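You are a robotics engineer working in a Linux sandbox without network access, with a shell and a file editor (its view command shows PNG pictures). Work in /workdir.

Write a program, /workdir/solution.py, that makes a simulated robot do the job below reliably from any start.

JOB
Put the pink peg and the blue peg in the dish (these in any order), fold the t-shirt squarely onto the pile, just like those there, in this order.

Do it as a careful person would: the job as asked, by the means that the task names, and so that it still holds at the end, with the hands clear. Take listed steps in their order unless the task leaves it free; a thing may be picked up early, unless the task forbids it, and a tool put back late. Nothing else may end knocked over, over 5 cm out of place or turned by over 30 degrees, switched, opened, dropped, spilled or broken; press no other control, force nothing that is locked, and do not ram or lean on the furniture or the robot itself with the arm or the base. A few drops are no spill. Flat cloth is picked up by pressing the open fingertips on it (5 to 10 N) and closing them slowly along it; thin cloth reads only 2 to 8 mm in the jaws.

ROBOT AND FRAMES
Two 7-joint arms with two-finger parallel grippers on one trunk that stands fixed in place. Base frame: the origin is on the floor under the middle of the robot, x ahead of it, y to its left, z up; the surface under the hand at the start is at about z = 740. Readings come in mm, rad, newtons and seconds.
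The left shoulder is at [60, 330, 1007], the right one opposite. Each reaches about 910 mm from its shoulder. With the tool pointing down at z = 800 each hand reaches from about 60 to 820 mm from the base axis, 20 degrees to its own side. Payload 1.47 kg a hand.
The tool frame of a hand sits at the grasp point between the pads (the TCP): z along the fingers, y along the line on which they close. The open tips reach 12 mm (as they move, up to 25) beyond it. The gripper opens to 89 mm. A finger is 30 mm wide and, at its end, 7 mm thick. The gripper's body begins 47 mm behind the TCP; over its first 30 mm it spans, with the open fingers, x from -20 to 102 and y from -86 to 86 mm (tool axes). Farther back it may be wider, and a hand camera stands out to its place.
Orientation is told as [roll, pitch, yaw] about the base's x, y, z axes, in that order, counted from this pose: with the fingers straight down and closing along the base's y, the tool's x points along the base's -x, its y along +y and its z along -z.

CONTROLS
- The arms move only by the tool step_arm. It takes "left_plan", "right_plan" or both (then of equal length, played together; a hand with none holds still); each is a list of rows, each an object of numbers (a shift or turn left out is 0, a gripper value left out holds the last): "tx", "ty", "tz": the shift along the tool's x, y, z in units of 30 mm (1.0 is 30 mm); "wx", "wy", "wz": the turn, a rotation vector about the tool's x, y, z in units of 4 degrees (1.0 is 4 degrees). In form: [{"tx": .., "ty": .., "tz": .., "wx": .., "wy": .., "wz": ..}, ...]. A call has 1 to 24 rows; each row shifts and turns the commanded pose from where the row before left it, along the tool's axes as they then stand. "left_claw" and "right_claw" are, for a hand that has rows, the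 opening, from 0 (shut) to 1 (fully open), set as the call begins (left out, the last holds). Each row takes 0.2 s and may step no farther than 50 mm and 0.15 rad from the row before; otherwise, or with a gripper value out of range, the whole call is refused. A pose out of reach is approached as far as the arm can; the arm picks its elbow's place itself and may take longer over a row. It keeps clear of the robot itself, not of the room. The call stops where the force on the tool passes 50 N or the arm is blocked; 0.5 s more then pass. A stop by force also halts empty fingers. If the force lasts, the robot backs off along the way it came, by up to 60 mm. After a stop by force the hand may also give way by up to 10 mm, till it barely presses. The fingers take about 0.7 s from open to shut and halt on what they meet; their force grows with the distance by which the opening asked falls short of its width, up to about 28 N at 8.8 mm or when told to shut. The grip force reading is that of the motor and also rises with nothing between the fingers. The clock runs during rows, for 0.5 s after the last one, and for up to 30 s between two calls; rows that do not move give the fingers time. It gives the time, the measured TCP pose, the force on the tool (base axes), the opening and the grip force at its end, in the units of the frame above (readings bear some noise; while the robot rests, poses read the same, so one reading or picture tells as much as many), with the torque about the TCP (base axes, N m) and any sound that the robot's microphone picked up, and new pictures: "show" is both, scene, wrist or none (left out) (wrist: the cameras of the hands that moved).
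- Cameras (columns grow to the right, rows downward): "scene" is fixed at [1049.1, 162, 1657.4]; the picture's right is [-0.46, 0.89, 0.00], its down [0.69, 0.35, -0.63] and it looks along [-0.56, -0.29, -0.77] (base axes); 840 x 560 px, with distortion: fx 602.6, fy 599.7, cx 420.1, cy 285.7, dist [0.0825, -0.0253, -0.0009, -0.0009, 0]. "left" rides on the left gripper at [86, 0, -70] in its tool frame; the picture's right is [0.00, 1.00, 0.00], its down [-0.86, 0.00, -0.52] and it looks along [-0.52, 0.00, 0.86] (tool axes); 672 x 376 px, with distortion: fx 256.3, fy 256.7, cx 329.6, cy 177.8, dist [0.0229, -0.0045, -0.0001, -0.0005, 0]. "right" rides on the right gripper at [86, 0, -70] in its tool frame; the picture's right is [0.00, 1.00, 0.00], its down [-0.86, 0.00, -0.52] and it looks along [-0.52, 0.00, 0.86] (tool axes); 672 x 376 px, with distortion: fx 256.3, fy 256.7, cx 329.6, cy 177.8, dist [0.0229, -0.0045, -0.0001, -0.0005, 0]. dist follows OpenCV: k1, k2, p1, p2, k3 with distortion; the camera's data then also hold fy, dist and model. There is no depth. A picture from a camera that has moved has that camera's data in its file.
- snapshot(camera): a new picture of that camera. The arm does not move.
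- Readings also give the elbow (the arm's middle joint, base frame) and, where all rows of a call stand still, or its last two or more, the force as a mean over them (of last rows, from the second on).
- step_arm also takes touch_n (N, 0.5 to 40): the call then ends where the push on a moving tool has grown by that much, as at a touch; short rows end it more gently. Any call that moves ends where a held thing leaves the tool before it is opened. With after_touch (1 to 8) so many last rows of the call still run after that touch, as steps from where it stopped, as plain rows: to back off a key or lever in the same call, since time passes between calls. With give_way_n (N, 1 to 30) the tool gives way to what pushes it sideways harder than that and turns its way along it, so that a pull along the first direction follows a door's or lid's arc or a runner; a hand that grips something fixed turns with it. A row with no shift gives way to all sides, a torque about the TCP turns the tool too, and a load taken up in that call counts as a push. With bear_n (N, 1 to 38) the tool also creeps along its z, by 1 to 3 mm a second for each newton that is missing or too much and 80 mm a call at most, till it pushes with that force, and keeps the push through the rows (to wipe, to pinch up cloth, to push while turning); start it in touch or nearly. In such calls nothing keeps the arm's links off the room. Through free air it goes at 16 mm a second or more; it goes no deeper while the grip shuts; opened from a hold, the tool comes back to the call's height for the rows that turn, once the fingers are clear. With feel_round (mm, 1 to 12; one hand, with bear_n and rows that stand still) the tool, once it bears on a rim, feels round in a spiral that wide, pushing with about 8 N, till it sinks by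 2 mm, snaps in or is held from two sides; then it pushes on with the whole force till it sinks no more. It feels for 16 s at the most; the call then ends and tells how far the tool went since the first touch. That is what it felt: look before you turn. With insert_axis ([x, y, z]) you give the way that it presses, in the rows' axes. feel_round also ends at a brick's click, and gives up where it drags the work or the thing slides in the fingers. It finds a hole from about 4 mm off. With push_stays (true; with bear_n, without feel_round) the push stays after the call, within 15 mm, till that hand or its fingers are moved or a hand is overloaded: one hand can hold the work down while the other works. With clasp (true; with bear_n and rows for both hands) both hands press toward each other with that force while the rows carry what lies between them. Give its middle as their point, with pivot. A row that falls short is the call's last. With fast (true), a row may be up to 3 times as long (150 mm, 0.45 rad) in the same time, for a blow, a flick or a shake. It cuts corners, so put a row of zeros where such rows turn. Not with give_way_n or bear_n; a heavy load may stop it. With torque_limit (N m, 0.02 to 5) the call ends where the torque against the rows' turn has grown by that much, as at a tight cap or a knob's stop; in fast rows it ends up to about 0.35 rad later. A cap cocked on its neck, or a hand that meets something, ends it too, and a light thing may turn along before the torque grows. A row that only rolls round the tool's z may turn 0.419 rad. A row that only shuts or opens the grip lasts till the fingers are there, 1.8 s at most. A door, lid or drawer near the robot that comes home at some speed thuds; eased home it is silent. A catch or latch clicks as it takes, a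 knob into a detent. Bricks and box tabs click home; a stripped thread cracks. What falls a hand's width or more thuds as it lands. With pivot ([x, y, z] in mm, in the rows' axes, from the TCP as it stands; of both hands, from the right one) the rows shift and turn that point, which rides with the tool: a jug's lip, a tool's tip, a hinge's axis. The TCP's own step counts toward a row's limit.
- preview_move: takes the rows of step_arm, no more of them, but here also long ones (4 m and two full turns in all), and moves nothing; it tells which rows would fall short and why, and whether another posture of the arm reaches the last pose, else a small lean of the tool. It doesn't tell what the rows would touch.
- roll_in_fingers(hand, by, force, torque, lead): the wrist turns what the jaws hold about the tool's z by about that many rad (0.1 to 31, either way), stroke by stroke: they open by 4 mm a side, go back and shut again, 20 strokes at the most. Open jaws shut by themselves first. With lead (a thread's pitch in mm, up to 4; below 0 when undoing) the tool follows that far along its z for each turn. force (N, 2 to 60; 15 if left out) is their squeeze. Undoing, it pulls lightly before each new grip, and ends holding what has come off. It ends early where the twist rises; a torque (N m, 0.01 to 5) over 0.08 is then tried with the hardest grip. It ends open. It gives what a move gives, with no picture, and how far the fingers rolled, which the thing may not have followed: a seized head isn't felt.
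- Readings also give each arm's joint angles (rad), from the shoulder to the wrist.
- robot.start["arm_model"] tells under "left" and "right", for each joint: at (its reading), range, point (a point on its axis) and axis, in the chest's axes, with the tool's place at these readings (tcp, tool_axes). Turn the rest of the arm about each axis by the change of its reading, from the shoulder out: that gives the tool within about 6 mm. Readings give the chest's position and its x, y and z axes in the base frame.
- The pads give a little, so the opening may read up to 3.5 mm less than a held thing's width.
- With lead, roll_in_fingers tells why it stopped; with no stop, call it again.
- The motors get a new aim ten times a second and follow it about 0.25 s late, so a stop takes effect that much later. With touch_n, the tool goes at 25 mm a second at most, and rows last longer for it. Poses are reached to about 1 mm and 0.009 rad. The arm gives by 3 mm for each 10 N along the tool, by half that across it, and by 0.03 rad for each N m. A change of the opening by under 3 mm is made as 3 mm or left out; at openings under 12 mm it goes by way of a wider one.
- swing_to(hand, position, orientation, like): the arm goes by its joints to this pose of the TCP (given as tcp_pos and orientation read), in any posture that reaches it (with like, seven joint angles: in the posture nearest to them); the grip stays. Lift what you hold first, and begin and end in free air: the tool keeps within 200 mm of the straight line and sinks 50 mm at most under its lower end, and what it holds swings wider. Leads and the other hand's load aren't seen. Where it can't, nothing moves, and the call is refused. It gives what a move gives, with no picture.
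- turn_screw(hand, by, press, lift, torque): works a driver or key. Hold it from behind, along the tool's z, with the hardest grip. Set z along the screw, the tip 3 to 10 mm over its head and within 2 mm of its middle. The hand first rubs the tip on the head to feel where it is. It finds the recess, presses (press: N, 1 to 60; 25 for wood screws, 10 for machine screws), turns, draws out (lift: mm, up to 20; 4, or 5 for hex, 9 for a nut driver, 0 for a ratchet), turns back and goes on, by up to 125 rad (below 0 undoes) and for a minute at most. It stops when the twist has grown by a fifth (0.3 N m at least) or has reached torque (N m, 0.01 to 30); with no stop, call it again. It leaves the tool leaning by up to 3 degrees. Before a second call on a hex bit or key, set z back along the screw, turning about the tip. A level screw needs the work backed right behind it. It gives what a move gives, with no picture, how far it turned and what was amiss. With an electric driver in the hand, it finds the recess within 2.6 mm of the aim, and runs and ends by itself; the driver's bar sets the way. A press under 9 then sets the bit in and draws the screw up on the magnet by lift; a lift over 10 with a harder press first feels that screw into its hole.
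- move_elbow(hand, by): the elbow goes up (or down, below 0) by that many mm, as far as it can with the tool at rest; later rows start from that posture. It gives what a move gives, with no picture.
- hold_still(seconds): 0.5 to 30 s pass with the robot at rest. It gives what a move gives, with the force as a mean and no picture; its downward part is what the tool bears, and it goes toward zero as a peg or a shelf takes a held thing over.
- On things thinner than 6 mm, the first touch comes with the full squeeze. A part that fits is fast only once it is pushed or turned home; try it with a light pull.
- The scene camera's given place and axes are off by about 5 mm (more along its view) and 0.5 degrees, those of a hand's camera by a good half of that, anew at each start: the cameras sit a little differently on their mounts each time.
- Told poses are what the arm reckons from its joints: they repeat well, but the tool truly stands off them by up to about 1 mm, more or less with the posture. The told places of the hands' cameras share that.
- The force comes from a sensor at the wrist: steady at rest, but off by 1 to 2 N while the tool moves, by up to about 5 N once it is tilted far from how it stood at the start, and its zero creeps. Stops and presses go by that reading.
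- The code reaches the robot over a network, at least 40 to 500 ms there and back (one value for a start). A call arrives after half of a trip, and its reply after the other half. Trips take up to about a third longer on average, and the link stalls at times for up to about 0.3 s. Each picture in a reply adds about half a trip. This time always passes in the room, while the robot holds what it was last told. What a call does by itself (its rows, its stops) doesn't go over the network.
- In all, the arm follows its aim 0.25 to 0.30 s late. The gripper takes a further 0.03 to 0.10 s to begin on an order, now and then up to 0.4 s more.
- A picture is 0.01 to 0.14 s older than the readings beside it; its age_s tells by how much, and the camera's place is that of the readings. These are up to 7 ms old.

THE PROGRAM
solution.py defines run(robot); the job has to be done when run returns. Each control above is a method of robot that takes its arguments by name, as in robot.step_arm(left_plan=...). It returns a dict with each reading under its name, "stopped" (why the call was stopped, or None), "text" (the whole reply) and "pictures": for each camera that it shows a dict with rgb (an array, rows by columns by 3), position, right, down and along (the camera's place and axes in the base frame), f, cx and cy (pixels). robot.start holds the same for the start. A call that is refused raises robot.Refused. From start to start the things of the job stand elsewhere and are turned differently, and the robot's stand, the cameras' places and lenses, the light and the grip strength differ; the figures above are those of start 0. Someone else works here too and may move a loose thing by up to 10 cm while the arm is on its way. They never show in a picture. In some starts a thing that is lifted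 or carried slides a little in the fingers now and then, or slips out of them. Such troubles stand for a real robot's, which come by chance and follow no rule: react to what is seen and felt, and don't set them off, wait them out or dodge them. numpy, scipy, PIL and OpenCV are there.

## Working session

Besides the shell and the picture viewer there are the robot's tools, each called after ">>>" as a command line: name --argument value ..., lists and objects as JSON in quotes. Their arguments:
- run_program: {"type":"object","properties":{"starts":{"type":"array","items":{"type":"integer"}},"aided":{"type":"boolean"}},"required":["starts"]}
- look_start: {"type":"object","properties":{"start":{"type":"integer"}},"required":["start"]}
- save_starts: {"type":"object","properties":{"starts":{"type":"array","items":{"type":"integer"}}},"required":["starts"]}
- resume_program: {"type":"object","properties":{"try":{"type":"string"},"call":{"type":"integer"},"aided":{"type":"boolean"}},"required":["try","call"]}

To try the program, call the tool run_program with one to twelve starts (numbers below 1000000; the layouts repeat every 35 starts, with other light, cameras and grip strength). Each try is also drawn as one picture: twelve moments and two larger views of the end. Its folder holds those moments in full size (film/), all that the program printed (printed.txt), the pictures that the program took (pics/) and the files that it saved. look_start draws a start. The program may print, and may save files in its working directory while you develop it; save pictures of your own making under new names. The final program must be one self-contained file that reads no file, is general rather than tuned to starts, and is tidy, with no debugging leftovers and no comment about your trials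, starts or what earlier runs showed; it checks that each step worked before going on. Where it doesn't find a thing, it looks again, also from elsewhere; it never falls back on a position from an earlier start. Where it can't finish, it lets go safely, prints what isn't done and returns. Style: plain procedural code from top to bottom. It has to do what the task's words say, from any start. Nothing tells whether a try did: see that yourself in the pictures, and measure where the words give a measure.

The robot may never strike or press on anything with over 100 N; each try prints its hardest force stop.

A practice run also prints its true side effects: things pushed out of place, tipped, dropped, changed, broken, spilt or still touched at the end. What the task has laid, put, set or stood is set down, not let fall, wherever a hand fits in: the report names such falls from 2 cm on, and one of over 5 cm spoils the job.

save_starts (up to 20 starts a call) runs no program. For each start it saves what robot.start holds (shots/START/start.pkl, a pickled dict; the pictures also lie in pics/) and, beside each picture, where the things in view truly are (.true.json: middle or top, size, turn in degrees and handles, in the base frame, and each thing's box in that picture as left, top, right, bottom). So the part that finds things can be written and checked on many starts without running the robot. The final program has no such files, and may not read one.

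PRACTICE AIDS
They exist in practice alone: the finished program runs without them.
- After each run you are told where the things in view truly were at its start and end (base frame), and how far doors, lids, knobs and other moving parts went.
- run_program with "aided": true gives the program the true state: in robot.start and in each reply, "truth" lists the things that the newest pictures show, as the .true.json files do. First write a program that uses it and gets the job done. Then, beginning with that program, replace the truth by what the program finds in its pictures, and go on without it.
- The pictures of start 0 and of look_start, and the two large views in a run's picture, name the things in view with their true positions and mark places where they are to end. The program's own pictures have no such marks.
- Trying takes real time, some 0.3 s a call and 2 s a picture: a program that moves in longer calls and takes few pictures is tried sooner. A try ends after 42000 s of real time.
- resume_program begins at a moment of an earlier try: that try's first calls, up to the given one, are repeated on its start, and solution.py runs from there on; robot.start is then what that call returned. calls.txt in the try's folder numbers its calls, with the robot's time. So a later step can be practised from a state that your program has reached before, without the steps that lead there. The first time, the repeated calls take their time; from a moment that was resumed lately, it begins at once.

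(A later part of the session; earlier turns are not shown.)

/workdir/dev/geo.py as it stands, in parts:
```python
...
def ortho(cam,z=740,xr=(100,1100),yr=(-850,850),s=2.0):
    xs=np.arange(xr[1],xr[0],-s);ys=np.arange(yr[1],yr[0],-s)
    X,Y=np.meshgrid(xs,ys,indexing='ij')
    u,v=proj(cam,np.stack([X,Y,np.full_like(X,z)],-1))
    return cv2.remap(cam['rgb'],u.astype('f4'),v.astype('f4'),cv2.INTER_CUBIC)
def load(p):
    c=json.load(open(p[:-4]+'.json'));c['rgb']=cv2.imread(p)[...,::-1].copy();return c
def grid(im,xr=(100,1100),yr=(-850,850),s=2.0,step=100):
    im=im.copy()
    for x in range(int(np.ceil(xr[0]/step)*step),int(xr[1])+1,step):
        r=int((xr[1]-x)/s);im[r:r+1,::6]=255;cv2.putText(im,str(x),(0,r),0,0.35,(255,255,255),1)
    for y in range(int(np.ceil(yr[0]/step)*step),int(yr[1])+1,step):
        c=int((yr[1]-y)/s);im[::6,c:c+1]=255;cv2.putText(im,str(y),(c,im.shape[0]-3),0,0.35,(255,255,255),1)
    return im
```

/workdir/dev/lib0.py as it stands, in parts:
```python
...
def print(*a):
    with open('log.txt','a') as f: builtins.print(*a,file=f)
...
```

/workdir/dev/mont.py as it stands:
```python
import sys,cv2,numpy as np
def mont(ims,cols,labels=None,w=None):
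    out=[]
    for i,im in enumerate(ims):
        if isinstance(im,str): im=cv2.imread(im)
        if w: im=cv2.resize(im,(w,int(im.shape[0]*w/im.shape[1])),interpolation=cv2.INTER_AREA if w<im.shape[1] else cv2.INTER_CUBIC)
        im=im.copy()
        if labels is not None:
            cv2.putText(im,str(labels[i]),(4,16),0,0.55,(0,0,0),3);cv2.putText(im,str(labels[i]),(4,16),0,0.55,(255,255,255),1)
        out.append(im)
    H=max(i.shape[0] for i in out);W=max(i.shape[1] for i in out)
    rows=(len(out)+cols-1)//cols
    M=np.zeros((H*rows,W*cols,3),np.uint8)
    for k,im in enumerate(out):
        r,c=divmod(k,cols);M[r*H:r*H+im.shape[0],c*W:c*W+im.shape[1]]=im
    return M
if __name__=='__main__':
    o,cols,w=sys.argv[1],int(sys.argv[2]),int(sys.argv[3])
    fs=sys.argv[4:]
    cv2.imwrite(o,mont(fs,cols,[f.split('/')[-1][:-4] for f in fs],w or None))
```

>>> run_program --starts '[0,35,70,105,140,175,210,245,280,315,350]' --aided true

```text
start 0: the program ran to its end; ended at 20 s after 8 calls; force stops 0; side effects: hen tee is still touched; picture: runs/005_start0/film.png
truly, at the start (base frame, mm): pink peg middle [292.0, 283.0, 754.0], turned -133.0 degrees; line dish top [521.0, 309.0, 744.0], turned -58.0 degrees; blue peg middle [343.0, 235.0, 754.0], turned -133.0 degrees; red t-shirt middle [714.0, -459.0, 772.0], its own corners (two of the hem, then the upper outer ends) [[643.0, -495.0, 741.0], [706.0, -459.0, 741.0], [799.0, -530.0, 741.0], [633.0, -411.0, 741.0]], the middle of its top edge [800.0, -446.0, 745.0], 21% lying open; dish middle [521.0, 309.0, 760.0], turned -58.0 degrees; wooden mat middle [318.0, 259.0, 743.0], turned -133.0 degrees; folded yellow t-shirt middle [353.0, -369.0, 771.0], turned -82.0 degrees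; folded blue t-shirt middle [364.0, -359.0, 750.0], turned -85.0 degrees
truly, at the end (base frame, mm): pink peg middle [292.0, 283.0, 754.0], turned -133.0 degrees; line dish top [521.0, 309.0, 744.0], turned -58.0 degrees; blue peg middle [343.0, 235.0, 754.0], turned -133.0 degrees; red t-shirt middle [520.0, -109.0, 1151.0], its own corners (two of the hem, then the upper outer ends) [[529.0, -50.0, 1071.0], [515.0, -181.0, 933.0], [512.0, -82.0, 959.0], [503.0, -96.0, 1331.0]], the middle of its top edge [574.0, -143.0, 1175.0], 12% lying open; wooden mat middle [318.0, 259.0, 743.0], turned -133.0 degrees; dish middle [521.0, 309.0, 760.0], turned -58.0 degrees

start 35: the program ran to its end; ended at 14 s after 7 calls; force stops 0; side effects: hen tee is still touched; picture: runs/005_start35/film.png
truly, at the start (base frame, mm): pink peg middle [292.0, 283.0, 754.0], turned -133.0 degrees; line dish top [521.0, 309.0, 744.0], turned -58.0 degrees; blue peg middle [343.0, 236.0, 754.0], turned -133.0 degrees; red t-shirt middle [714.0, -459.0, 772.0], its own corners (two of the hem, then the upper outer ends) [[644.0, -495.0, 741.0], [706.0, -458.0, 741.0], [799.0, -529.0, 741.0], [633.0, -411.0, 741.0]], the middle of its top edge [800.0, -446.0, 745.0], 21% lying open; folded yellow t-shirt middle [353.0, -369.0, 771.0], turned -82.0 degrees; folded blue t-shirt middle [364.0, -359.0, 750.0], turned -85.0 degrees; wooden mat middle [318.0, 259.0, 743.0], turned -133.0 degrees; dish middle [521.0, 309.0, 760.0], turned -58.0 degrees
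truly, at the end (base frame, mm): pink peg middle [292.0, 283.0, 754.0], turned -133.0 degrees; line dish top [521.0, 309.0, 744.0], turned -58.0 degrees; blue peg middle [343.0, 236.0, 754.0], turned -133.0 degrees; red t-shirt middle [566.0, -59.0, 765.0], its own corners (two of the hem, then the upper outer ends) [[517.0, -185.0, 742.0], [566.0, -129.0, 744.0], [662.0, -163.0, 742.0], [509.0, 61.0, 770.0]], the middle of its top edge [649.0, -57.0, 746.0], 28% lying open; dish middle [521.0, 309.0, 760.0], turned -58.0 degrees; wooden mat middle [318.0, 259.0, 743.0], turned -133.0 degrees; folded blue t-shirt middle [364.0, -359.0, 750.0], turned -85.0 degrees

start 70: the program ran to its end; ended at 15 s after 7 calls; force stops 0; side effects: hen tee is still touched; picture: runs/005_start70/film.png
truly, at the start (base frame, mm): pink peg middle [292.0, 283.0, 754.0], turned -133.0 degrees; line dish top [521.0, 309.0, 744.0], turned -58.0 degrees; blue peg middle [343.0, 236.0, 754.0], turned -133.0 degrees; red t-shirt middle [714.0, -459.0, 772.0], its own corners (two of the hem, then the upper outer ends) [[644.0, -495.0, 741.0], [706.0, -458.0, 741.0], [799.0, -529.0, 741.0], [633.0, -411.0, 741.0]], the middle of its top edge [800.0, -446.0, 745.0], 21% lying open; wooden mat middle [318.0, 259.0, 743.0], turned -133.0 degrees; dish middle [521.0, 309.0, 760.0], turned -58.0 degrees; folded yellow t-shirt middle [353.0, -369.0, 771.0], turned -82.0 degrees; folded blue t-shirt middle [364.0, -359.0, 750.0], turned -85.0 degrees
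truly, at the end (base frame, mm): pink peg middle [292.0, 283.0, 754.0], turned -133.0 degrees; line dish top [521.0, 309.0, 744.0], turned -58.0 degrees; blue peg middle [343.0, 236.0, 754.0], turned -133.0 degrees; red t-shirt middle [569.0, -51.0, 769.0], its own corners (two of the hem, then the upper outer ends) [[482.0, -144.0, 742.0], [556.0, -154.0, 742.0], [675.0, -180.0, 745.0], [503.0, 107.0, 818.0]], the middle of its top edge [652.0, -25.0, 742.0], 34% lying open; dish middle [521.0, 309.0, 760.0], turned -58.0 degrees; wooden mat middle [318.0, 259.0, 743.0], turned -133.0 degrees

start 105: the program ran to its end; ended at 27 s after 9 calls; force stops 0; side effects: hen tee is still touched; picture: runs/005_start105/film.png
truly, at the start (base frame, mm): pink peg middle [292.0, 283.0, 754.0], turned -133.0 degrees; line dish top [521.0, 309.0, 744.0], turned -58.0 degrees; blue peg middle [343.0, 236.0, 754.0], turned -133.0 degrees; red t-shirt middle [714.0, -459.0, 772.0], its own corners (two of the hem, then the upper outer ends) [[644.0, -495.0, 741.0], [706.0, -458.0, 741.0], [799.0, -529.0, 741.0], [633.0, -411.0, 741.0]], the middle of its top edge [800.0, -446.0, 745.0], 21% lying open; folded yellow t-shirt middle [353.0, -369.0, 771.0], turned -82.0 degrees; wooden mat middle [318.0, 259.0, 743.0], turned -133.0 degrees; folded blue t-shirt middle [364.0, -359.0, 750.0], turned -85.0 degrees; dish middle [521.0, 309.0, 760.0], turned -58.0 degrees
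truly, at the end (base frame, mm): pink peg middle [292.0, 283.0, 754.0], turned -133.0 degrees; line dish top [521.0, 309.0, 744.0], turned -58.0 degrees; blue peg middle [343.0, 236.0, 754.0], turned -133.0 degrees; red t-shirt middle [519.0, -90.0, 1138.0], its own corners (two of the hem, then the upper outer ends) [[471.0, -123.0, 1096.0], [563.0, -74.0, 928.0], [539.0, -93.0, 929.0], [508.0, -105.0, 1330.0]], the middle of its top edge [469.0, -82.0, 1129.0], 11% lying open; wooden mat middle [318.0, 259.0, 743.0], turned -133.0 degrees; dish middle [521.0, 309.0, 760.0], turned -58.0 degrees

start 140: the program ran to its end; ended at 17 s after 8 calls; force stops 0; side effects: hen tee is still touched; picture: runs/005_start140/film.png
truly, at the start (base frame, mm): pink peg middle [292.0, 283.0, 754.0], turned -133.0 degrees; line dish top [521.0, 309.0, 744.0], turned -58.0 degrees; blue peg middle [343.0, 236.0, 754.0], turned -133.0 degrees; red t-shirt middle [714.0, -459.0, 772.0], its own corners (two of the hem, then the upper outer ends) [[644.0, -495.0, 741.0], [706.0, -458.0, 741.0], [799.0, -529.0, 741.0], [633.0, -411.0, 741.0]], the middle of its top edge [800.0, -446.0, 745.0], 21% lying open; folded yellow t-shirt middle [353.0, -369.0, 771.0], turned -82.0 degrees; folded blue t-shirt middle [364.0, -359.0, 750.0], turned -85.0 degrees; wooden mat middle [318.0, 259.0, 743.0], turned -133.0 degrees; dish middle [521.0, 309.0, 760.0], turned -58.0 degrees
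truly, at the end (base frame, mm): pink peg middle [292.0, 283.0, 754.0], turned -133.0 degrees; line dish top [521.0, 309.0, 744.0], turned -58.0 degrees; blue peg middle [343.0, 236.0, 754.0], turned -133.0 degrees; red t-shirt middle [498.0, -102.0, 1124.0], its own corners (two of the hem, then the upper outer ends) [[438.0, -62.0, 1014.0], [498.0, -116.0, 892.0], [506.0, -116.0, 964.0], [497.0, -56.0, 1276.0]], the middle of its top edge [575.0, -141.0, 1198.0], 14% lying open; wooden mat middle [318.0, 259.0, 743.0], turned -133.0 degrees; dish middle [521.0, 309.0, 760.0], turned -58.0 degrees

start 175: the program ran to its end; ended at 14 s after 7 calls; force stops 0; side effects: hen tee is still touched; picture: runs/005_start175/film.png
truly, at the start (base frame, mm): pink peg middle [292.0, 283.0, 754.0], turned -133.0 degrees; line dish top [521.0, 309.0, 744.0], turned -58.0 degrees; blue peg middle [343.0, 236.0, 754.0], turned -133.0 degrees; red t-shirt middle [714.0, -459.0, 772.0], its own corners (two of the hem, then the upper outer ends) [[644.0, -495.0, 741.0], [706.0, -458.0, 741.0], [799.0, -529.0, 741.0], [633.0, -411.0, 741.0]], the middle of its top edge [800.0, -446.0, 745.0], 21% lying open; folded yellow t-shirt middle [353.0, -369.0, 771.0], turned -82.0 degrees; dish middle [521.0, 309.0, 760.0], turned -58.0 degrees; wooden mat middle [318.0, 259.0, 743.0], turned -133.0 degrees; folded blue t-shirt middle [364.0, -359.0, 750.0], turned -85.0 degrees
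truly, at the end (base frame, mm): pink peg middle [292.0, 283.0, 754.0], turned -133.0 degrees; line dish top [521.0, 309.0, 744.0], turned -58.0 degrees; blue peg middle [343.0, 236.0, 754.0], turned -133.0 degrees; red t-shirt middle [527.0, -44.0, 762.0], its own corners (two of the hem, then the upper outer ends) [[482.0, -184.0, 742.0], [532.0, -135.0, 744.0], [637.0, -126.0, 741.0], [441.0, 46.0, 752.0]], the middle of its top edge [602.0, -16.0, 742.0], 28% lying open; dish middle [521.0, 309.0, 760.0], turned -58.0 degrees; wooden mat middle [318.0, 259.0, 743.0], turned -133.0 degrees; folded blue t-shirt middle [364.0, -359.0, 750.0], turned -85.0 degrees

start 210: the program ran to its end; ended at 19 s after 8 calls; force stops 0; side effects: hen tee is still touched; picture: runs/005_start210/film.png
truly, at the start (base frame, mm): pink peg middle [292.0, 283.0, 754.0], turned -133.0 degrees; line dish top [521.0, 309.0, 744.0], turned -58.0 degrees; blue peg middle [343.0, 236.0, 754.0], turned -133.0 degrees; red t-shirt middle [714.0, -459.0, 772.0], its own corners (two of the hem, then the upper outer ends) [[644.0, -495.0, 741.0], [706.0, -458.0, 741.0], [799.0, -529.0, 741.0], [633.0, -411.0, 741.0]], the middle of its top edge [800.0, -446.0, 745.0], 21% lying open; folded yellow t-shirt middle [353.0, -369.0, 771.0], turned -82.0 degrees; folded blue t-shirt middle [364.0, -359.0, 750.0], turned -85.0 degrees; dish middle [521.0, 309.0, 760.0], turned -58.0 degrees; wooden mat middle [318.0, 259.0, 743.0], turned -133.0 degrees
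truly, at the end (base frame, mm): pink peg middle [292.0, 283.0, 754.0], turned -133.0 degrees; line dish top [521.0, 309.0, 744.0], turned -58.0 degrees; blue peg middle [343.0, 236.0, 754.0], turned -133.0 degrees; red t-shirt middle [482.0, -101.0, 1053.0], its own corners (two of the hem, then the upper outer ends) [[480.0, -41.0, 833.0], [449.0, -102.0, 986.0], [492.0, -98.0, 1315.0], [455.0, -114.0, 862.0]], the middle of its top edge [452.0, -77.0, 1081.0], 11% lying open; wooden mat middle [318.0, 259.0, 743.0], turned -133.0 degrees; dish middle [521.0, 309.0, 760.0], turned -58.0 degrees

start 245: the program ran to its end; ended at 23 s after 9 calls; force stops 0; side effects: hen tee is still touched; picture: runs/005_start245/film.png
truly, at the start (base frame, mm): pink peg middle [292.0, 283.0, 754.0], turned -133.0 degrees; line dish top [521.0, 309.0, 744.0], turned -58.0 degrees; blue peg middle [343.0, 236.0, 754.0], turned -133.0 degrees; red t-shirt middle [714.0, -459.0, 772.0], its own corners (two of the hem, then the upper outer ends) [[644.0, -495.0, 741.0], [706.0, -458.0, 741.0], [799.0, -529.0, 741.0], [633.0, -411.0, 741.0]], the middle of its top edge [800.0, -446.0, 745.0], 21% lying open; wooden mat middle [318.0, 259.0, 743.0], turned -133.0 degrees; dish middle [521.0, 309.0, 760.0], turned -58.0 degrees; folded yellow t-shirt middle [353.0, -369.0, 771.0], turned -82.0 degrees; folded blue t-shirt middle [364.0, -359.0, 750.0], turned -85.0 degrees
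truly, at the end (base frame, mm): pink peg middle [292.0, 283.0, 754.0], turned -133.0 degrees; line dish top [521.0, 309.0, 744.0], turned -58.0 degrees; blue peg middle [343.0, 236.0, 754.0], turned -133.0 degrees; red t-shirt middle [482.0, -100.0, 1052.0], its own corners (two of the hem, then the upper outer ends) [[480.0, -35.0, 831.0], [441.0, -99.0, 988.0], [496.0, -101.0, 1314.0], [476.0, -129.0, 856.0]], the middle of its top edge [474.0, -53.0, 1085.0], 9% lying open; wooden mat middle [318.0, 259.0, 743.0], turned -133.0 degrees; dish middle [521.0, 309.0, 760.0], turned -58.0 degrees

start 280: the program ran to its end; ended at 20 s after 8 calls; force stops 0; side effects: hen tee is still touched; picture: runs/005_start280/film.png
truly, at the start (base frame, mm): pink peg middle [292.0, 283.0, 754.0], turned -133.0 degrees; line dish top [521.0, 309.0, 744.0], turned -58.0 degrees; blue peg middle [343.0, 235.0, 754.0], turned -133.0 degrees; red t-shirt middle [714.0, -459.0, 772.0], its own corners (two of the hem, then the upper outer ends) [[643.0, -495.0, 741.0], [706.0, -459.0, 741.0], [799.0, -530.0, 741.0], [633.0, -411.0, 741.0]], the middle of its top edge [800.0, -446.0, 745.0], 21% lying open; dish middle [521.0, 309.0, 760.0], turned -58.0 degrees; wooden mat middle [318.0, 259.0, 743.0], turned -133.0 degrees; folded yellow t-shirt middle [353.0, -369.0, 771.0], turned -82.0 degrees; folded blue t-shirt middle [364.0, -359.0, 750.0], turned -85.0 degrees
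truly, at the end (base frame, mm): pink peg middle [292.0, 283.0, 754.0], turned -133.0 degrees; line dish top [521.0, 309.0, 744.0], turned -58.0 degrees; blue peg middle [343.0, 235.0, 754.0], turned -133.0 degrees; red t-shirt middle [484.0, -94.0, 1085.0], its own corners (two of the hem, then the upper outer ends) [[553.0, -89.0, 868.0], [516.0, -13.0, 1031.0], [485.0, -101.0, 1320.0], [460.0, -87.0, 883.0]], the middle of its top edge [398.0, -134.0, 1111.0], 10% lying open; wooden mat middle [318.0, 259.0, 743.0], turned -133.0 degrees; dish middle [521.0, 309.0, 760.0], turned -58.0 degrees

start 315: the program ran to its end; ended at 28 s after 8 calls; force stops 0; side effects: hen tee is still touched; picture: runs/005_start315/film.png
truly, at the start (base frame, mm): pink peg middle [292.0, 283.0, 754.0], turned -133.0 degrees; line dish top [521.0, 309.0, 744.0], turned -58.0 degrees; blue peg middle [343.0, 236.0, 754.0], turned -133.0 degrees; red t-shirt middle [714.0, -459.0, 772.0], its own corners (two of the hem, then the upper outer ends) [[644.0, -495.0, 741.0], [706.0, -458.0, 741.0], [799.0, -529.0, 741.0], [633.0, -411.0, 741.0]], the middle of its top edge [800.0, -446.0, 745.0], 21% lying open; folded yellow t-shirt middle [353.0, -369.0, 771.0], turned -82.0 degrees; folded blue t-shirt middle [364.0, -359.0, 750.0], turned -85.0 degrees; wooden mat middle [318.0, 259.0, 743.0], turned -133.0 degrees; dish middle [521.0, 309.0, 760.0], turned -58.0 degrees
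truly, at the end (base frame, mm): pink peg middle [292.0, 283.0, 754.0], turned -133.0 degrees; line dish top [521.0, 309.0, 744.0], turned -58.0 degrees; blue peg middle [343.0, 236.0, 754.0], turned -133.0 degrees; red t-shirt middle [474.0, -102.0, 1169.0], its own corners (two of the hem, then the upper outer ends) [[422.0, -121.0, 925.0], [468.0, -65.0, 1065.0], [536.0, -98.0, 1236.0], [515.0, -80.0, 1069.0]], the middle of its top edge [494.0, -100.0, 1322.0], 9% lying open; wooden mat middle [318.0, 259.0, 743.0], turned -133.0 degrees; dish middle [521.0, 309.0, 760.0], turned -58.0 degrees

start 350: the program ran to its end; ended at 21 s after 9 calls; force stops 0; side effects: hen tee is still touched; picture: runs/005_start350/film.png
truly, at the start (base frame, mm): pink peg middle [292.0, 283.0, 754.0], turned -133.0 degrees; line dish top [521.0, 309.0, 744.0], turned -58.0 degrees; blue peg middle [343.0, 236.0, 754.0], turned -133.0 degrees; red t-shirt middle [714.0, -459.0, 772.0], its own corners (two of the hem, then the upper outer ends) [[644.0, -495.0, 741.0], [706.0, -458.0, 741.0], [799.0, -529.0, 741.0], [633.0, -411.0, 741.0]], the middle of its top edge [800.0, -446.0, 745.0], 21% lying open; folded yellow t-shirt middle [353.0, -369.0, 771.0], turned -82.0 degrees; folded blue t-shirt middle [364.0, -359.0, 750.0], turned -85.0 degrees; wooden mat middle [318.0, 259.0, 743.0], turned -133.0 degrees; dish middle [521.0, 309.0, 760.0], turned -58.0 degrees
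truly, at the end (base frame, mm): pink peg middle [292.0, 283.0, 754.0], turned -133.0 degrees; line dish top [521.0, 309.0, 744.0], turned -58.0 degrees; blue peg middle [343.0, 236.0, 754.0], turned -133.0 degrees; red t-shirt middle [467.0, -101.0, 1168.0], its own corners (two of the hem, then the upper outer ends) [[415.0, -104.0, 925.0], [451.0, -113.0, 1056.0], [542.0, -90.0, 1243.0], [499.0, -76.0, 1066.0]], the middle of its top edge [491.0, -98.0, 1321.0], 8% lying open; wooden mat middle [318.0, 259.0, 743.0], turned -133.0 degrees; dish middle [521.0, 309.0, 760.0], turned -58.0 degrees
```

```bash
cd /workdir; cat runs/005_start0/log.txt | cut -c1-250
```

```text
go t=3.0 real=8.7 left [299.4, 481.0, 1099.7] err 1.2 F[-0.2, 0.1, -0.3] w 88.7 g 0.1 right [599.4, -399.3, 949.4] err 1.1 F[-0.1, 0.2, 0.0] w 88.7 g 0.1 
go t=4.9 real=15.5 right [628.4, -405.5, 778.2] err 0.9 F[-0.1, -0.3, -0.2] w 44.1 g 0.1 
go t=6.5 real=37.9 right [628.5, -405.1, 769.9] err 12.3 F[0.0, 0.0, 1.7] w 44.1 g 0.3 stopped in row 4 (right hand): the force on the tool changed by as much as was asked; the commanded pose now lies on the row's line, as far along as the tool got
go t=9.9 real=72.4 right [629.0, -406.0, 769.9] err 1.1 F[-0.2, -0.5, 5.2] w 4.4 g 27.8 
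{'centre': [713.0, -457.0, 771.0], 'corners': [[603.0, -438.0, 745.0], [805.0, -548.0, 749.0], [822.0, -459.0, 742.0], [694.0, -370.0, 749.0]], 'top_z': 849.0, 'own_corners': [[643.0, -494.0, 741.0], [706.0, -459.0, 741.0], [799.0, -530.0, 741.0], [6
go t=13.7 real=120.4 right [561.3, -251.9, 1147.5] err 3.4 F[0.2, -0.5, -0.9] w 4.4 g 27.8 
{'centre': [595.0, -257.0, 936.0], 'corners': [[541.0, -333.0, 791.0], [591.0, -364.0, 755.0], [681.0, -235.0, 1004.0], [574.0, -195.0, 856.0]], 'top_z': 1146.0, 'own_corners': [[585.0, -196.0, 858.0], [598.0, -346.0, 742.0], [584.0, -225.0, 745.0], 
go t=16.0 real=65.1 right [478.8, -99.0, 1350.4] err 1.6 F[0.8, -0.5, -1.1] w 4.4 g 27.8 
{'centre': [513.0, -101.0, 1152.0], 'corners': [[430.0, -78.0, 1048.0], [473.0, -179.0, 971.0], [592.0, -141.0, 1222.0], [523.0, -42.0, 1094.0]], 'top_z': 1364.0, 'own_corners': [[520.0, -42.0, 1074.0], [500.0, -166.0, 932.0], [498.0, -62.0, 962.0], 
go t=19.8 real=89.7 left [251.2, 352.8, 1051.2] err 3.3 F[0.6, 0.6, 1.2] w 88.7 g 0.0 
{'centre': [520.0, -109.0, 1151.0], 'corners': [[437.0, -104.0, 1039.0], [488.0, -195.0, 972.0], [598.0, -138.0, 1224.0], [518.0, -47.0, 1069.0]], 'top_z': 1363.0, 'own_corners': [[528.0, -51.0, 1071.0], [516.0, -181.0, 934.0], [512.0, -83.0, 959.0],
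```

```bash
cd /workdir; cat > dev/crop.py <<'EOF'
import sys,glob;sys.path.insert(0,'/workdir/dev')
from mont import *
def redcrop(f,size=330):
    im=cv2.imread(f).astype(float)+8
    m=((im[...,2]/im[...,1]>1.7)&(im[...,0]/im[...,1]>0.8)&(im[...,2]>70)).astype('u1')
    n,l,st,c=cv2.connectedComponentsWithStats(cv2.morphologyEx(m,cv2.MORPH_OPEN,np.ones((3,3))))
    if n<2: return cv2.imread(f)[:size,:size]
    k=1+np.argmax(st[1:,4]);x,y,w,h=st[k,:4];cx=x+w//2;cy=y+h//2
    im=cv2.copyMakeBorder(cv2.imread(f),size,size,size,size,0)
    return im[cy+size-size//2:cy+size+size//2,cx+size-size//2:cx+size+size//2]
EOF
python3 -c "
import sys;sys.path.insert(0,'dev')
from crop import *
ims=[];L=[]
for v in range(11):
    f=sorted(glob.glob(f'runs/005_start{v*35}/pics/*scene.png'))[-1]
    ims.append(redcrop(f,400));L.append(v)
cv2.imwrite('viz/a.jpg',mont(ims,4,L,480))
"; grep -h "w [0-9.]* g 2" runs/005_start*/log.txt | awk '{print $(NF-2)}' | tr '\n' ' '
```

```text
4.4 4.4 4.4 3.5 3.2 3.2 3.2 3.3 3.3 3.3 4.1 4.1 4.1 2.4 2.4 2.4 2.3 2.3 2.3 2.3 4.4 4.4 4.4 4.4 4.0 4.0 4.1 4.1 4.1 4.1 4.3 4.1 4.1 
```

View /workdir/viz/a.jpg

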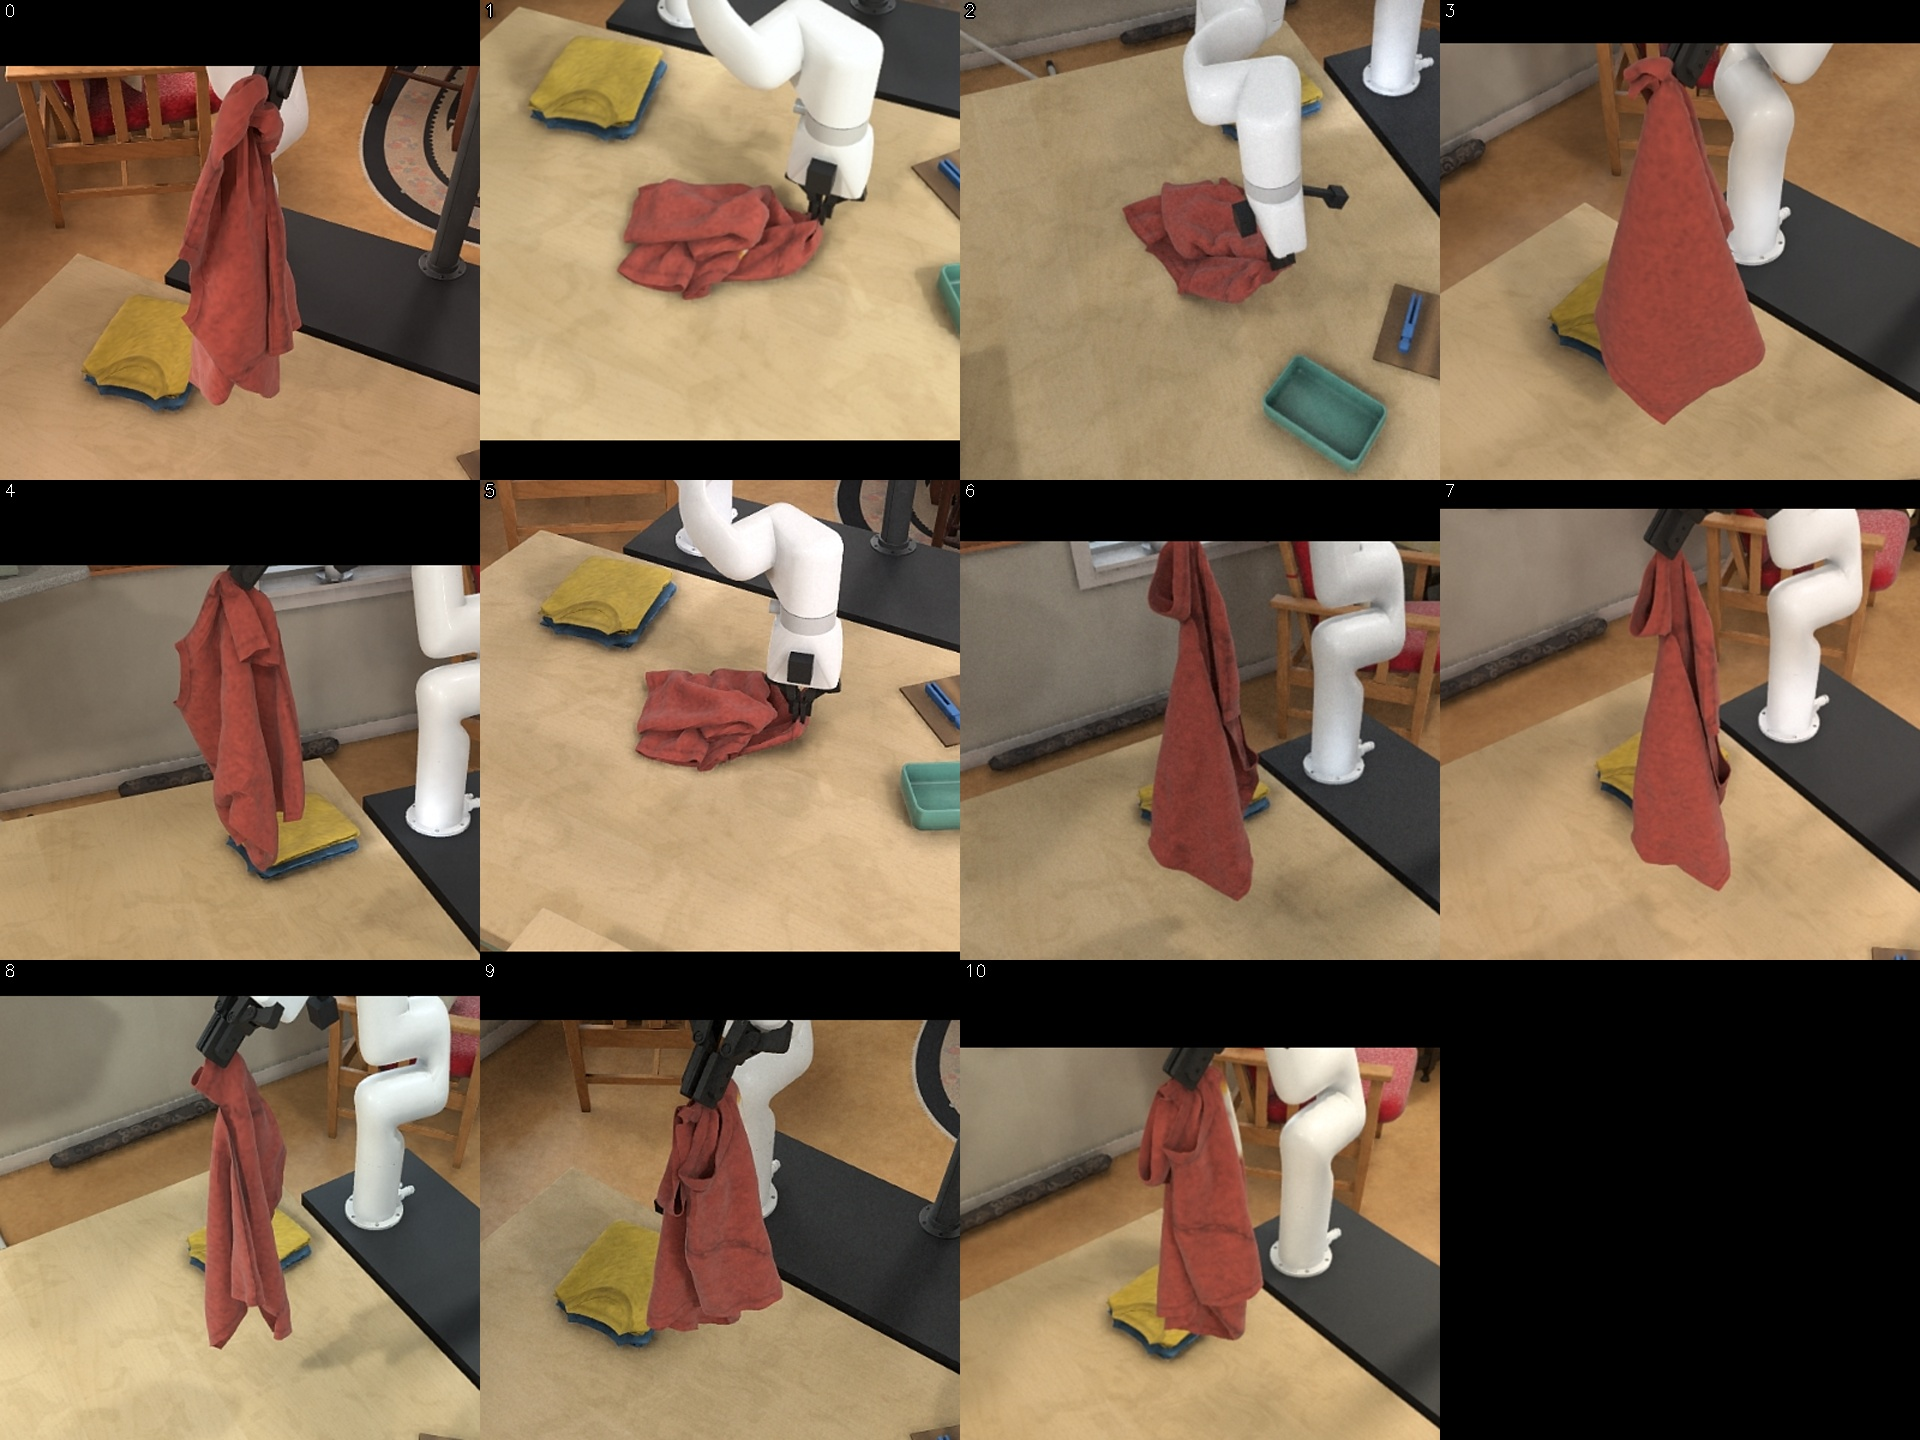

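```bash
cd /workdir; python3 -c "
import sys,glob;sys.path.insert(0,'dev')
from mont import *
from geo import *
xr=(380,780);yr=(-290,160);s=0.8
ims=[]
for n,oc in [(35,[[517,-185],[566,-129],[662,-163],[509,61],[649,-57]]),(70,[[482,-144],[556,-154],[675,-180],[503,107],[652,-25]]),(175,[[482,-184],[532,-135],[637,-126],[441,46],[602,-16]])]:
    f=sorted(glob.glob(f'runs/005_start{n}/pics/*scene.png'))[-1]
    im=grid(ortho(load(f),744,xr,yr,s),xr,yr,s,50)[...,::-1].copy()
    for k,p in enumerate(oc):
        c=(int((yr[1]-p[1])/s),int((xr[1]-p[0])/s));cv2.circle(im,c,4,(0,255,0),1);cv2.putText(im,str(k),c,0,0.5,(0,255,0))
    ims.append(im)
cv2.imwrite('viz/a.jpg',mont(ims,3))
import json
def box(t,sz=None):
    c=np.array((t.get('centre') or t['top'])[:2]);a=np.radians(t['yaw']);sz=sz or t['size'];u=np.array([np.cos(a),np.sin(a)]);v=np.array([-u[1],u[0]])
    return np.array([c+i*u*sz[0]/2+j*v*sz[1]/2 for i in(-1,1) for j in(-1,1)])
for i in range(35):
    T={}
    for c in ['left','right','scene']:
        for t in json.load(open(f'shots/{i}/pics/000_{c}.true.json'))['things']: T[t['name']]=t
    p=np.vstack([box(T['folded yellow t-shirt']),box(T['folded blue t-shirt'])]);d=box(T['line dish'],[150,90]);m=box(T['wooden mat'])
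    print(i,'pile ymax %d xmax %d | dish ymin %d x %d..%d gap %d| mat gap %d'%(p[:,1].max(),p[:,0].max(),d[:,1].min(),d[:,0].min(),d[:,0].max(),d[:,1].min()-p[:,1].max(),m[:,1].min()-p[:,1].max()))
"
```

```text
0 pile ymax -254 xmax 486 | dish ymin 221 x 443..598 gap 476| mat gap 411
1 pile ymax -334 xmax 513 | dish ymin 188 x 518..643 gap 523| mat gap 526
2 pile ymax -335 xmax 473 | dish ymin 157 x 486..631 gap 492| mat gap 453
3 pile ymax -384 xmax 520 | dish ymin 87 x 457..608 gap 472| mat gap 499
4 pile ymax -194 xmax 526 | dish ymin 318 x 461..578 gap 512| mat gap 421
5 pile ymax -229 xmax 531 | dish ymin 214 x 484..621 gap 444| mat gap 361
6 pile ymax -6 xmax 524 | dish ymin 435 x 480..597 gap 442| mat gap 503
7 pile ymax -165 xmax 591 | dish ymin 291 x 525..622 gap 457| mat gap 419Traceback (most recent call last):
  File "<string>", line 22, in <module>
    p=np.vstack([box(T['folded yellow t-shirt']),box(T['folded blue t-shirt'])]);d=box(T['line dish'],[150,90]);m=box(T['wooden mat'])
                                                                                                                      ~^^^^^^^^^^^^^^
KeyError: 'wooden mat'
```

View /workdir/viz/a.jpg

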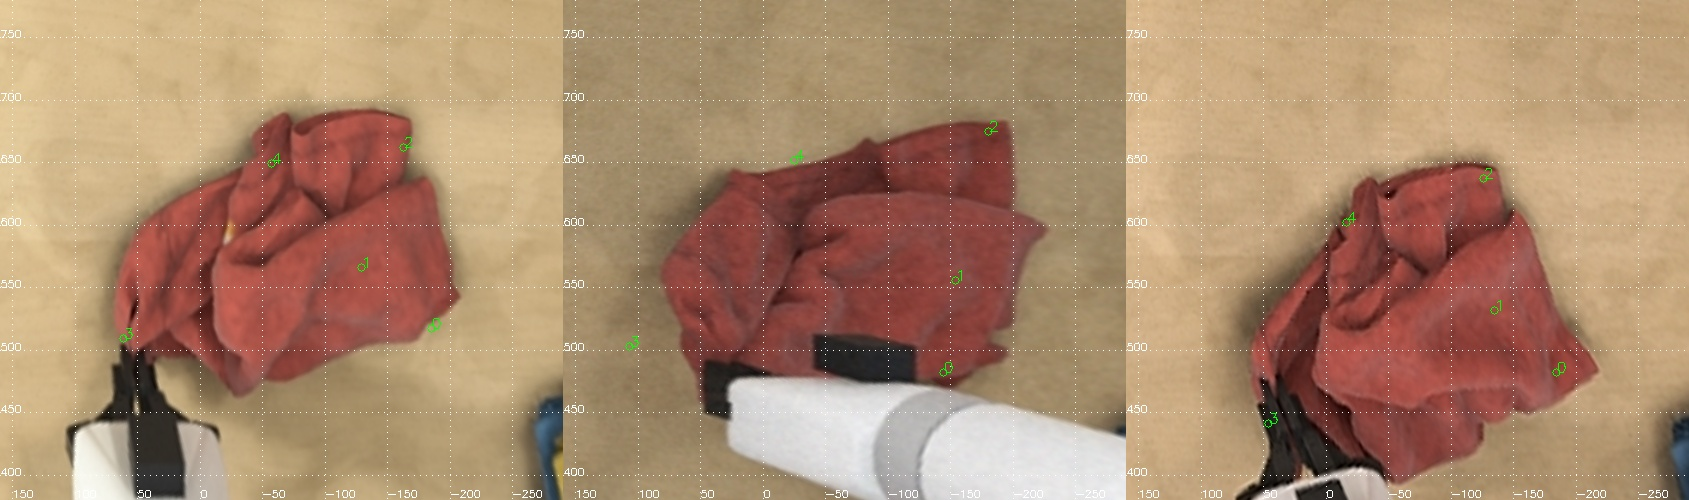

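```bash
cd /workdir; cat > dev/lib1.py <<'EOF'
import time, os, builtins, numpy as np, cv2
from scipy.spatial.transform import Rotation as Rot
R0=np.diag([-1.,1.,-1.])
SH={'left':np.array([60.,330,1007]),'right':np.array([60.,-330,1007])}
S={}
def print(*a):
    with open('log.txt','a') as f: builtins.print(*a,file=f)
def start_no(): return int(os.getcwd().split('start')[-1].split('_')[0])
def init(robot):
    S['robot']=robot; S['r']=robot.start; S['n']=0; S['truth']={}; keep(robot.start)
def keep(r):
    for t in r.get('truth') or []: S['truth'][t['name']]=t
def call(name,**k):
    t=time.time()
    r=getattr(S['robot'],name)(**k); S['n']+=1; keep(r)
    if 'left_tcp_pos' in r: S['r']=r
    print('#%d %s t=%.1f real=%.0f'%(S['n'],name,S['r']['t'],time.time()-t),*[f"{h[0]} {np.round(r[h+'_tcp_pos'],1).tolist()} F{r[h+'_wrist_force']} w{r[h+'_gripper_width']}" for h in SH if h+'_plan' in k],(r.get('stopped') or '')[:90])
    return r
def wrap(a): return (a+180)%360-180
def azim(v): return float(np.degrees(np.arctan2(v[1],v[0])))
def unit(a): return np.array([np.cos(np.radians(a)),np.sin(np.radians(a))])
def rot(psi,lean):
    return Rot.from_rotvec([lean[1],-lean[0],0],degrees=True).as_matrix()@Rot.from_euler('z',psi-180,degrees=True).as_matrix()@R0
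def where(h):
    r=S['r']; p=np.array(r[h+'_tcp_pos'],float); R=Rot.from_euler('xyz',r[h+'_orientation']).as_matrix()@R0
    z=R[:,2]; t=np.degrees(np.arccos(np.clip(-z[2],-1,1))); lean=z[:2]/max(np.linalg.norm(z[:2]),1e-9)*t
    psi=azim((Rot.from_rotvec([lean[1],-lean[0],0],degrees=True).as_matrix().T@R)[:,0])
    guess=azim(p-SH[h])+np.degrees(r[h+'_joint angles'][6])*(1 if h=='left' else -1)
    return np.array([*p,guess+wrap(psi-guess),*lean])
def stretch_of(h,p,lean):
    z=rot(0,lean)[:,2]; d=np.array(p)-247*z-SH[h]; a=d@z
    return np.hypot(a,np.linalg.norm(d-a*z)-76)
def aim(h,p,psi,lean=None,along=None):
    p=np.array(p,float); phi=azim(p-SH[h]); psi=phi+wrap(psi-phi)
    if lean is None:
        u=unit(phi if along is None else along)
        ts=np.arange(0,80,2.5); s=np.array([stretch_of(h,p,u*t) for t in ts])
        lean=u*ts[np.argmax(s<=625) if s.min()<=625 else np.argmin(s)]
    return np.array([*p,psi,*lean])
def go(left=None,right=None,step=45,hold=0,**k):
    W={h:np.atleast_2d(w) for h,w in (('left',left),('right',right)) if w is not None}
    cur={h:where(h) for h in W}; path={h:[cur[h].copy()] for h in W}
    for h in W:
        f=np.array(S['r'][h+'_wrist_force'])
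        if f[2]>2.5: path[h][0][2]-=0.3*f[2]
    lim=3 if k.get('fast') else 1
    for i in range(len(next(iter(W.values())))):
        n=1
        for h in W:
            d=W[h][i]-cur[h]
            n=max(n,int(np.ceil(max(np.linalg.norm(d[:3])/step,(abs(d[3])+np.linalg.norm(d[4:]))/8/lim))))
        for h in W:
            path[h]+=[cur[h]+(W[h][i]-cur[h])*j/n for j in range(1,n+1)]; cur[h]=W[h][i]
    rows={}
    for h in W:
        rows[h]=[]
        for a,b in zip(path[h],path[h][1:]):
            A,B=rot(a[3],a[4:]),rot(b[3],b[4:])
            v=[*(A.T@(b[:3]-a[:3])/30),*(Rot.from_matrix(A.T@B).as_rotvec(degrees=True)/4)]
            rows[h].append(dict(zip(('tx','ty','tz','wx','wy','wz'),map(float,v))))
        rows[h]+=[{'tx':0.0}]*hold
    n=len(next(iter(rows.values()))); show=k.pop('show',None)
    for a in range(0,n,24):
        kk=dict(k)
        if show and a+24>=n: kk['show']=show
        r=call('step_arm',**{h+'_plan':rows[h][a:a+24] for h in W},**kk)
        if r['stopped']: break
    for h in W:
        e=np.linalg.norm(where(h)[:3]-cur[h][:3])
        if e>8 and not r['stopped']: print('   SHORT',h,round(e),np.round(cur[h]).tolist(),np.round(where(h)).tolist(),r[h+'_joint angles'])
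    return r
def up(p,dz): return p+np.array([0,0,dz,0,0,0.])
def ext(w): return float(np.interp(w,[0,17.6,30.8,44.9,66.9,88.9],[24.2,25.1,24.9,23.6,19.5,12]))
def tip_aim(h,xy,z,close,side=None,w=44):
    """tool pose with the fingertips' lowest edge at xy,z, closing along azimuth close"""
    phi=azim(np.array(xy)-SH[h][:2])
    psi=min((close+90,close-90),key=lambda a:abs(wrap(a-(phi if side is None else side))))
    out=psi if abs(wrap(psi-phi))<90 else psi+180
    for t in np.arange(0,56,2.5):
        lean=unit(out)*t; R=rot(psi,lean); x=R[:,0]
        p=np.array([*xy,z])-R[:,2]*ext(w)+np.sign(x[2])*x*min(1,abs(x[2])*8)*10
        if stretch_of(h,p,lean)<=628: break
    return np.array([*p,phi+wrap(psi-phi),*lean])
def pinch(T,opening=0.5,press=2.0,show=None,clear=70):
    go(**{h:[up(T[h],clear),up(T[h],13)] for h in T},**{h+'_claw':opening for h in T})
    for h in T: go(**{h:up(T[h],-6)},step=5,touch_n=3)
    go(**{h:up(where(h),-press) for h in T})
    return call('step_arm',**{h+'_plan':[{'tx':0.0}] for h in T},**{h+'_claw':0 for h in T},**({'show':show} if show else {}))
def truth():
    t=S['truth']['red t-shirt']; print('   ',{k:np.array(t[k]).astype(int).tolist() for k in('own_corners','neck','top_z')},t['lies_open']); return t
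EOF
cat > solution.py <<'EOF'
import sys,os; sys.path.insert(0,'/workdir/dev')
from lib1 import *
def run(robot):
    init(robot); v=start_no()//35
    go(right=aim('right',[560,-380,950],0),left=aim('left',[400,380,1000],60))
    pinch({'right':tip_aim('right',[628,-405],740,90)})
    p=where('right')
    zd=[800,850,900][v%3]
    go(right=[p+[0,30,zd-770,0,0,0],aim('right',[560,-100,zd],-20),aim('right',[540,110,800],-40),aim('right',[530,140,772],-40)],step=45)
    go(right=[up(where('right'),3)]*2+[aim('right',[520,100,900],-40),aim('right',[470,-80,1080],0,[20,0])],right_claw=0.6,show='both')
    t=truth(); oc=np.array(t['own_corners'])[:,:2]
    cA=[0,0,0,0,0,0,45,45,45,90,90,90][v]
    T={'left':tip_aim('left',oc[3],740,30,side=100),'right':tip_aim('right',oc[2],740,cA,side=-60)}
    pinch(T,show='both'); truth()
    yc=-10
    def both(x,z,half,lean=None): return dict(left=aim('left',[x,yc+half,z],90,lean),right=aim('right',[x,yc-half,z],-90,lean))
    def path(*L): return {h:[l[h] for l in L] for h in SH}
    go(**path(both(600,950,170),both(600,1220,200,[35,0])),show='both'); truth()
    half=200
    for k in range(8):
        half+=8
        r=go(**both(600,1220,half,[35,0]))
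        if (r['right_wrist_force'][1]-r['left_wrist_force'][1])/2>[2,4,1.5,3][v%4]: break
    call('snapshot',camera='scene'); truth(); print('half',half)
    if v%2:
        go(**path(*[both(680,1220,half-5,[35,0]),both(540,1220,half-5,[35,0])]*2),step=140,fast=True,show='scene'); truth()
    half-=[3,3,15,15][v%4]
    st=[45,45,30,45,45,30,45,45,30,45,45,30][v]
    go(**path(both(780,1190,half,[50,0]),both(700,1120,half,[35,0]),both(400,830,half,[15,0]),both(290,772,half,[0,0])),step=st,show='scene'); truth()
    L,R=where('left'),where('right')
    go(left=[L,L,up(L,100),aim('left',[350,330,1150],0,[10,0])],right=[R,R,up(R,100),aim('right',[430,-60,1200],0,[20,0])],left_claw=1,right_claw=1,show='both'); truth()
    go(right=aim('right',[330,-30,1200],0,[25,0]),show='both'); truth()
    call('hold_still',seconds=2)
    call('hold_still',seconds=2)
EOF
```

```text
(no output)
```

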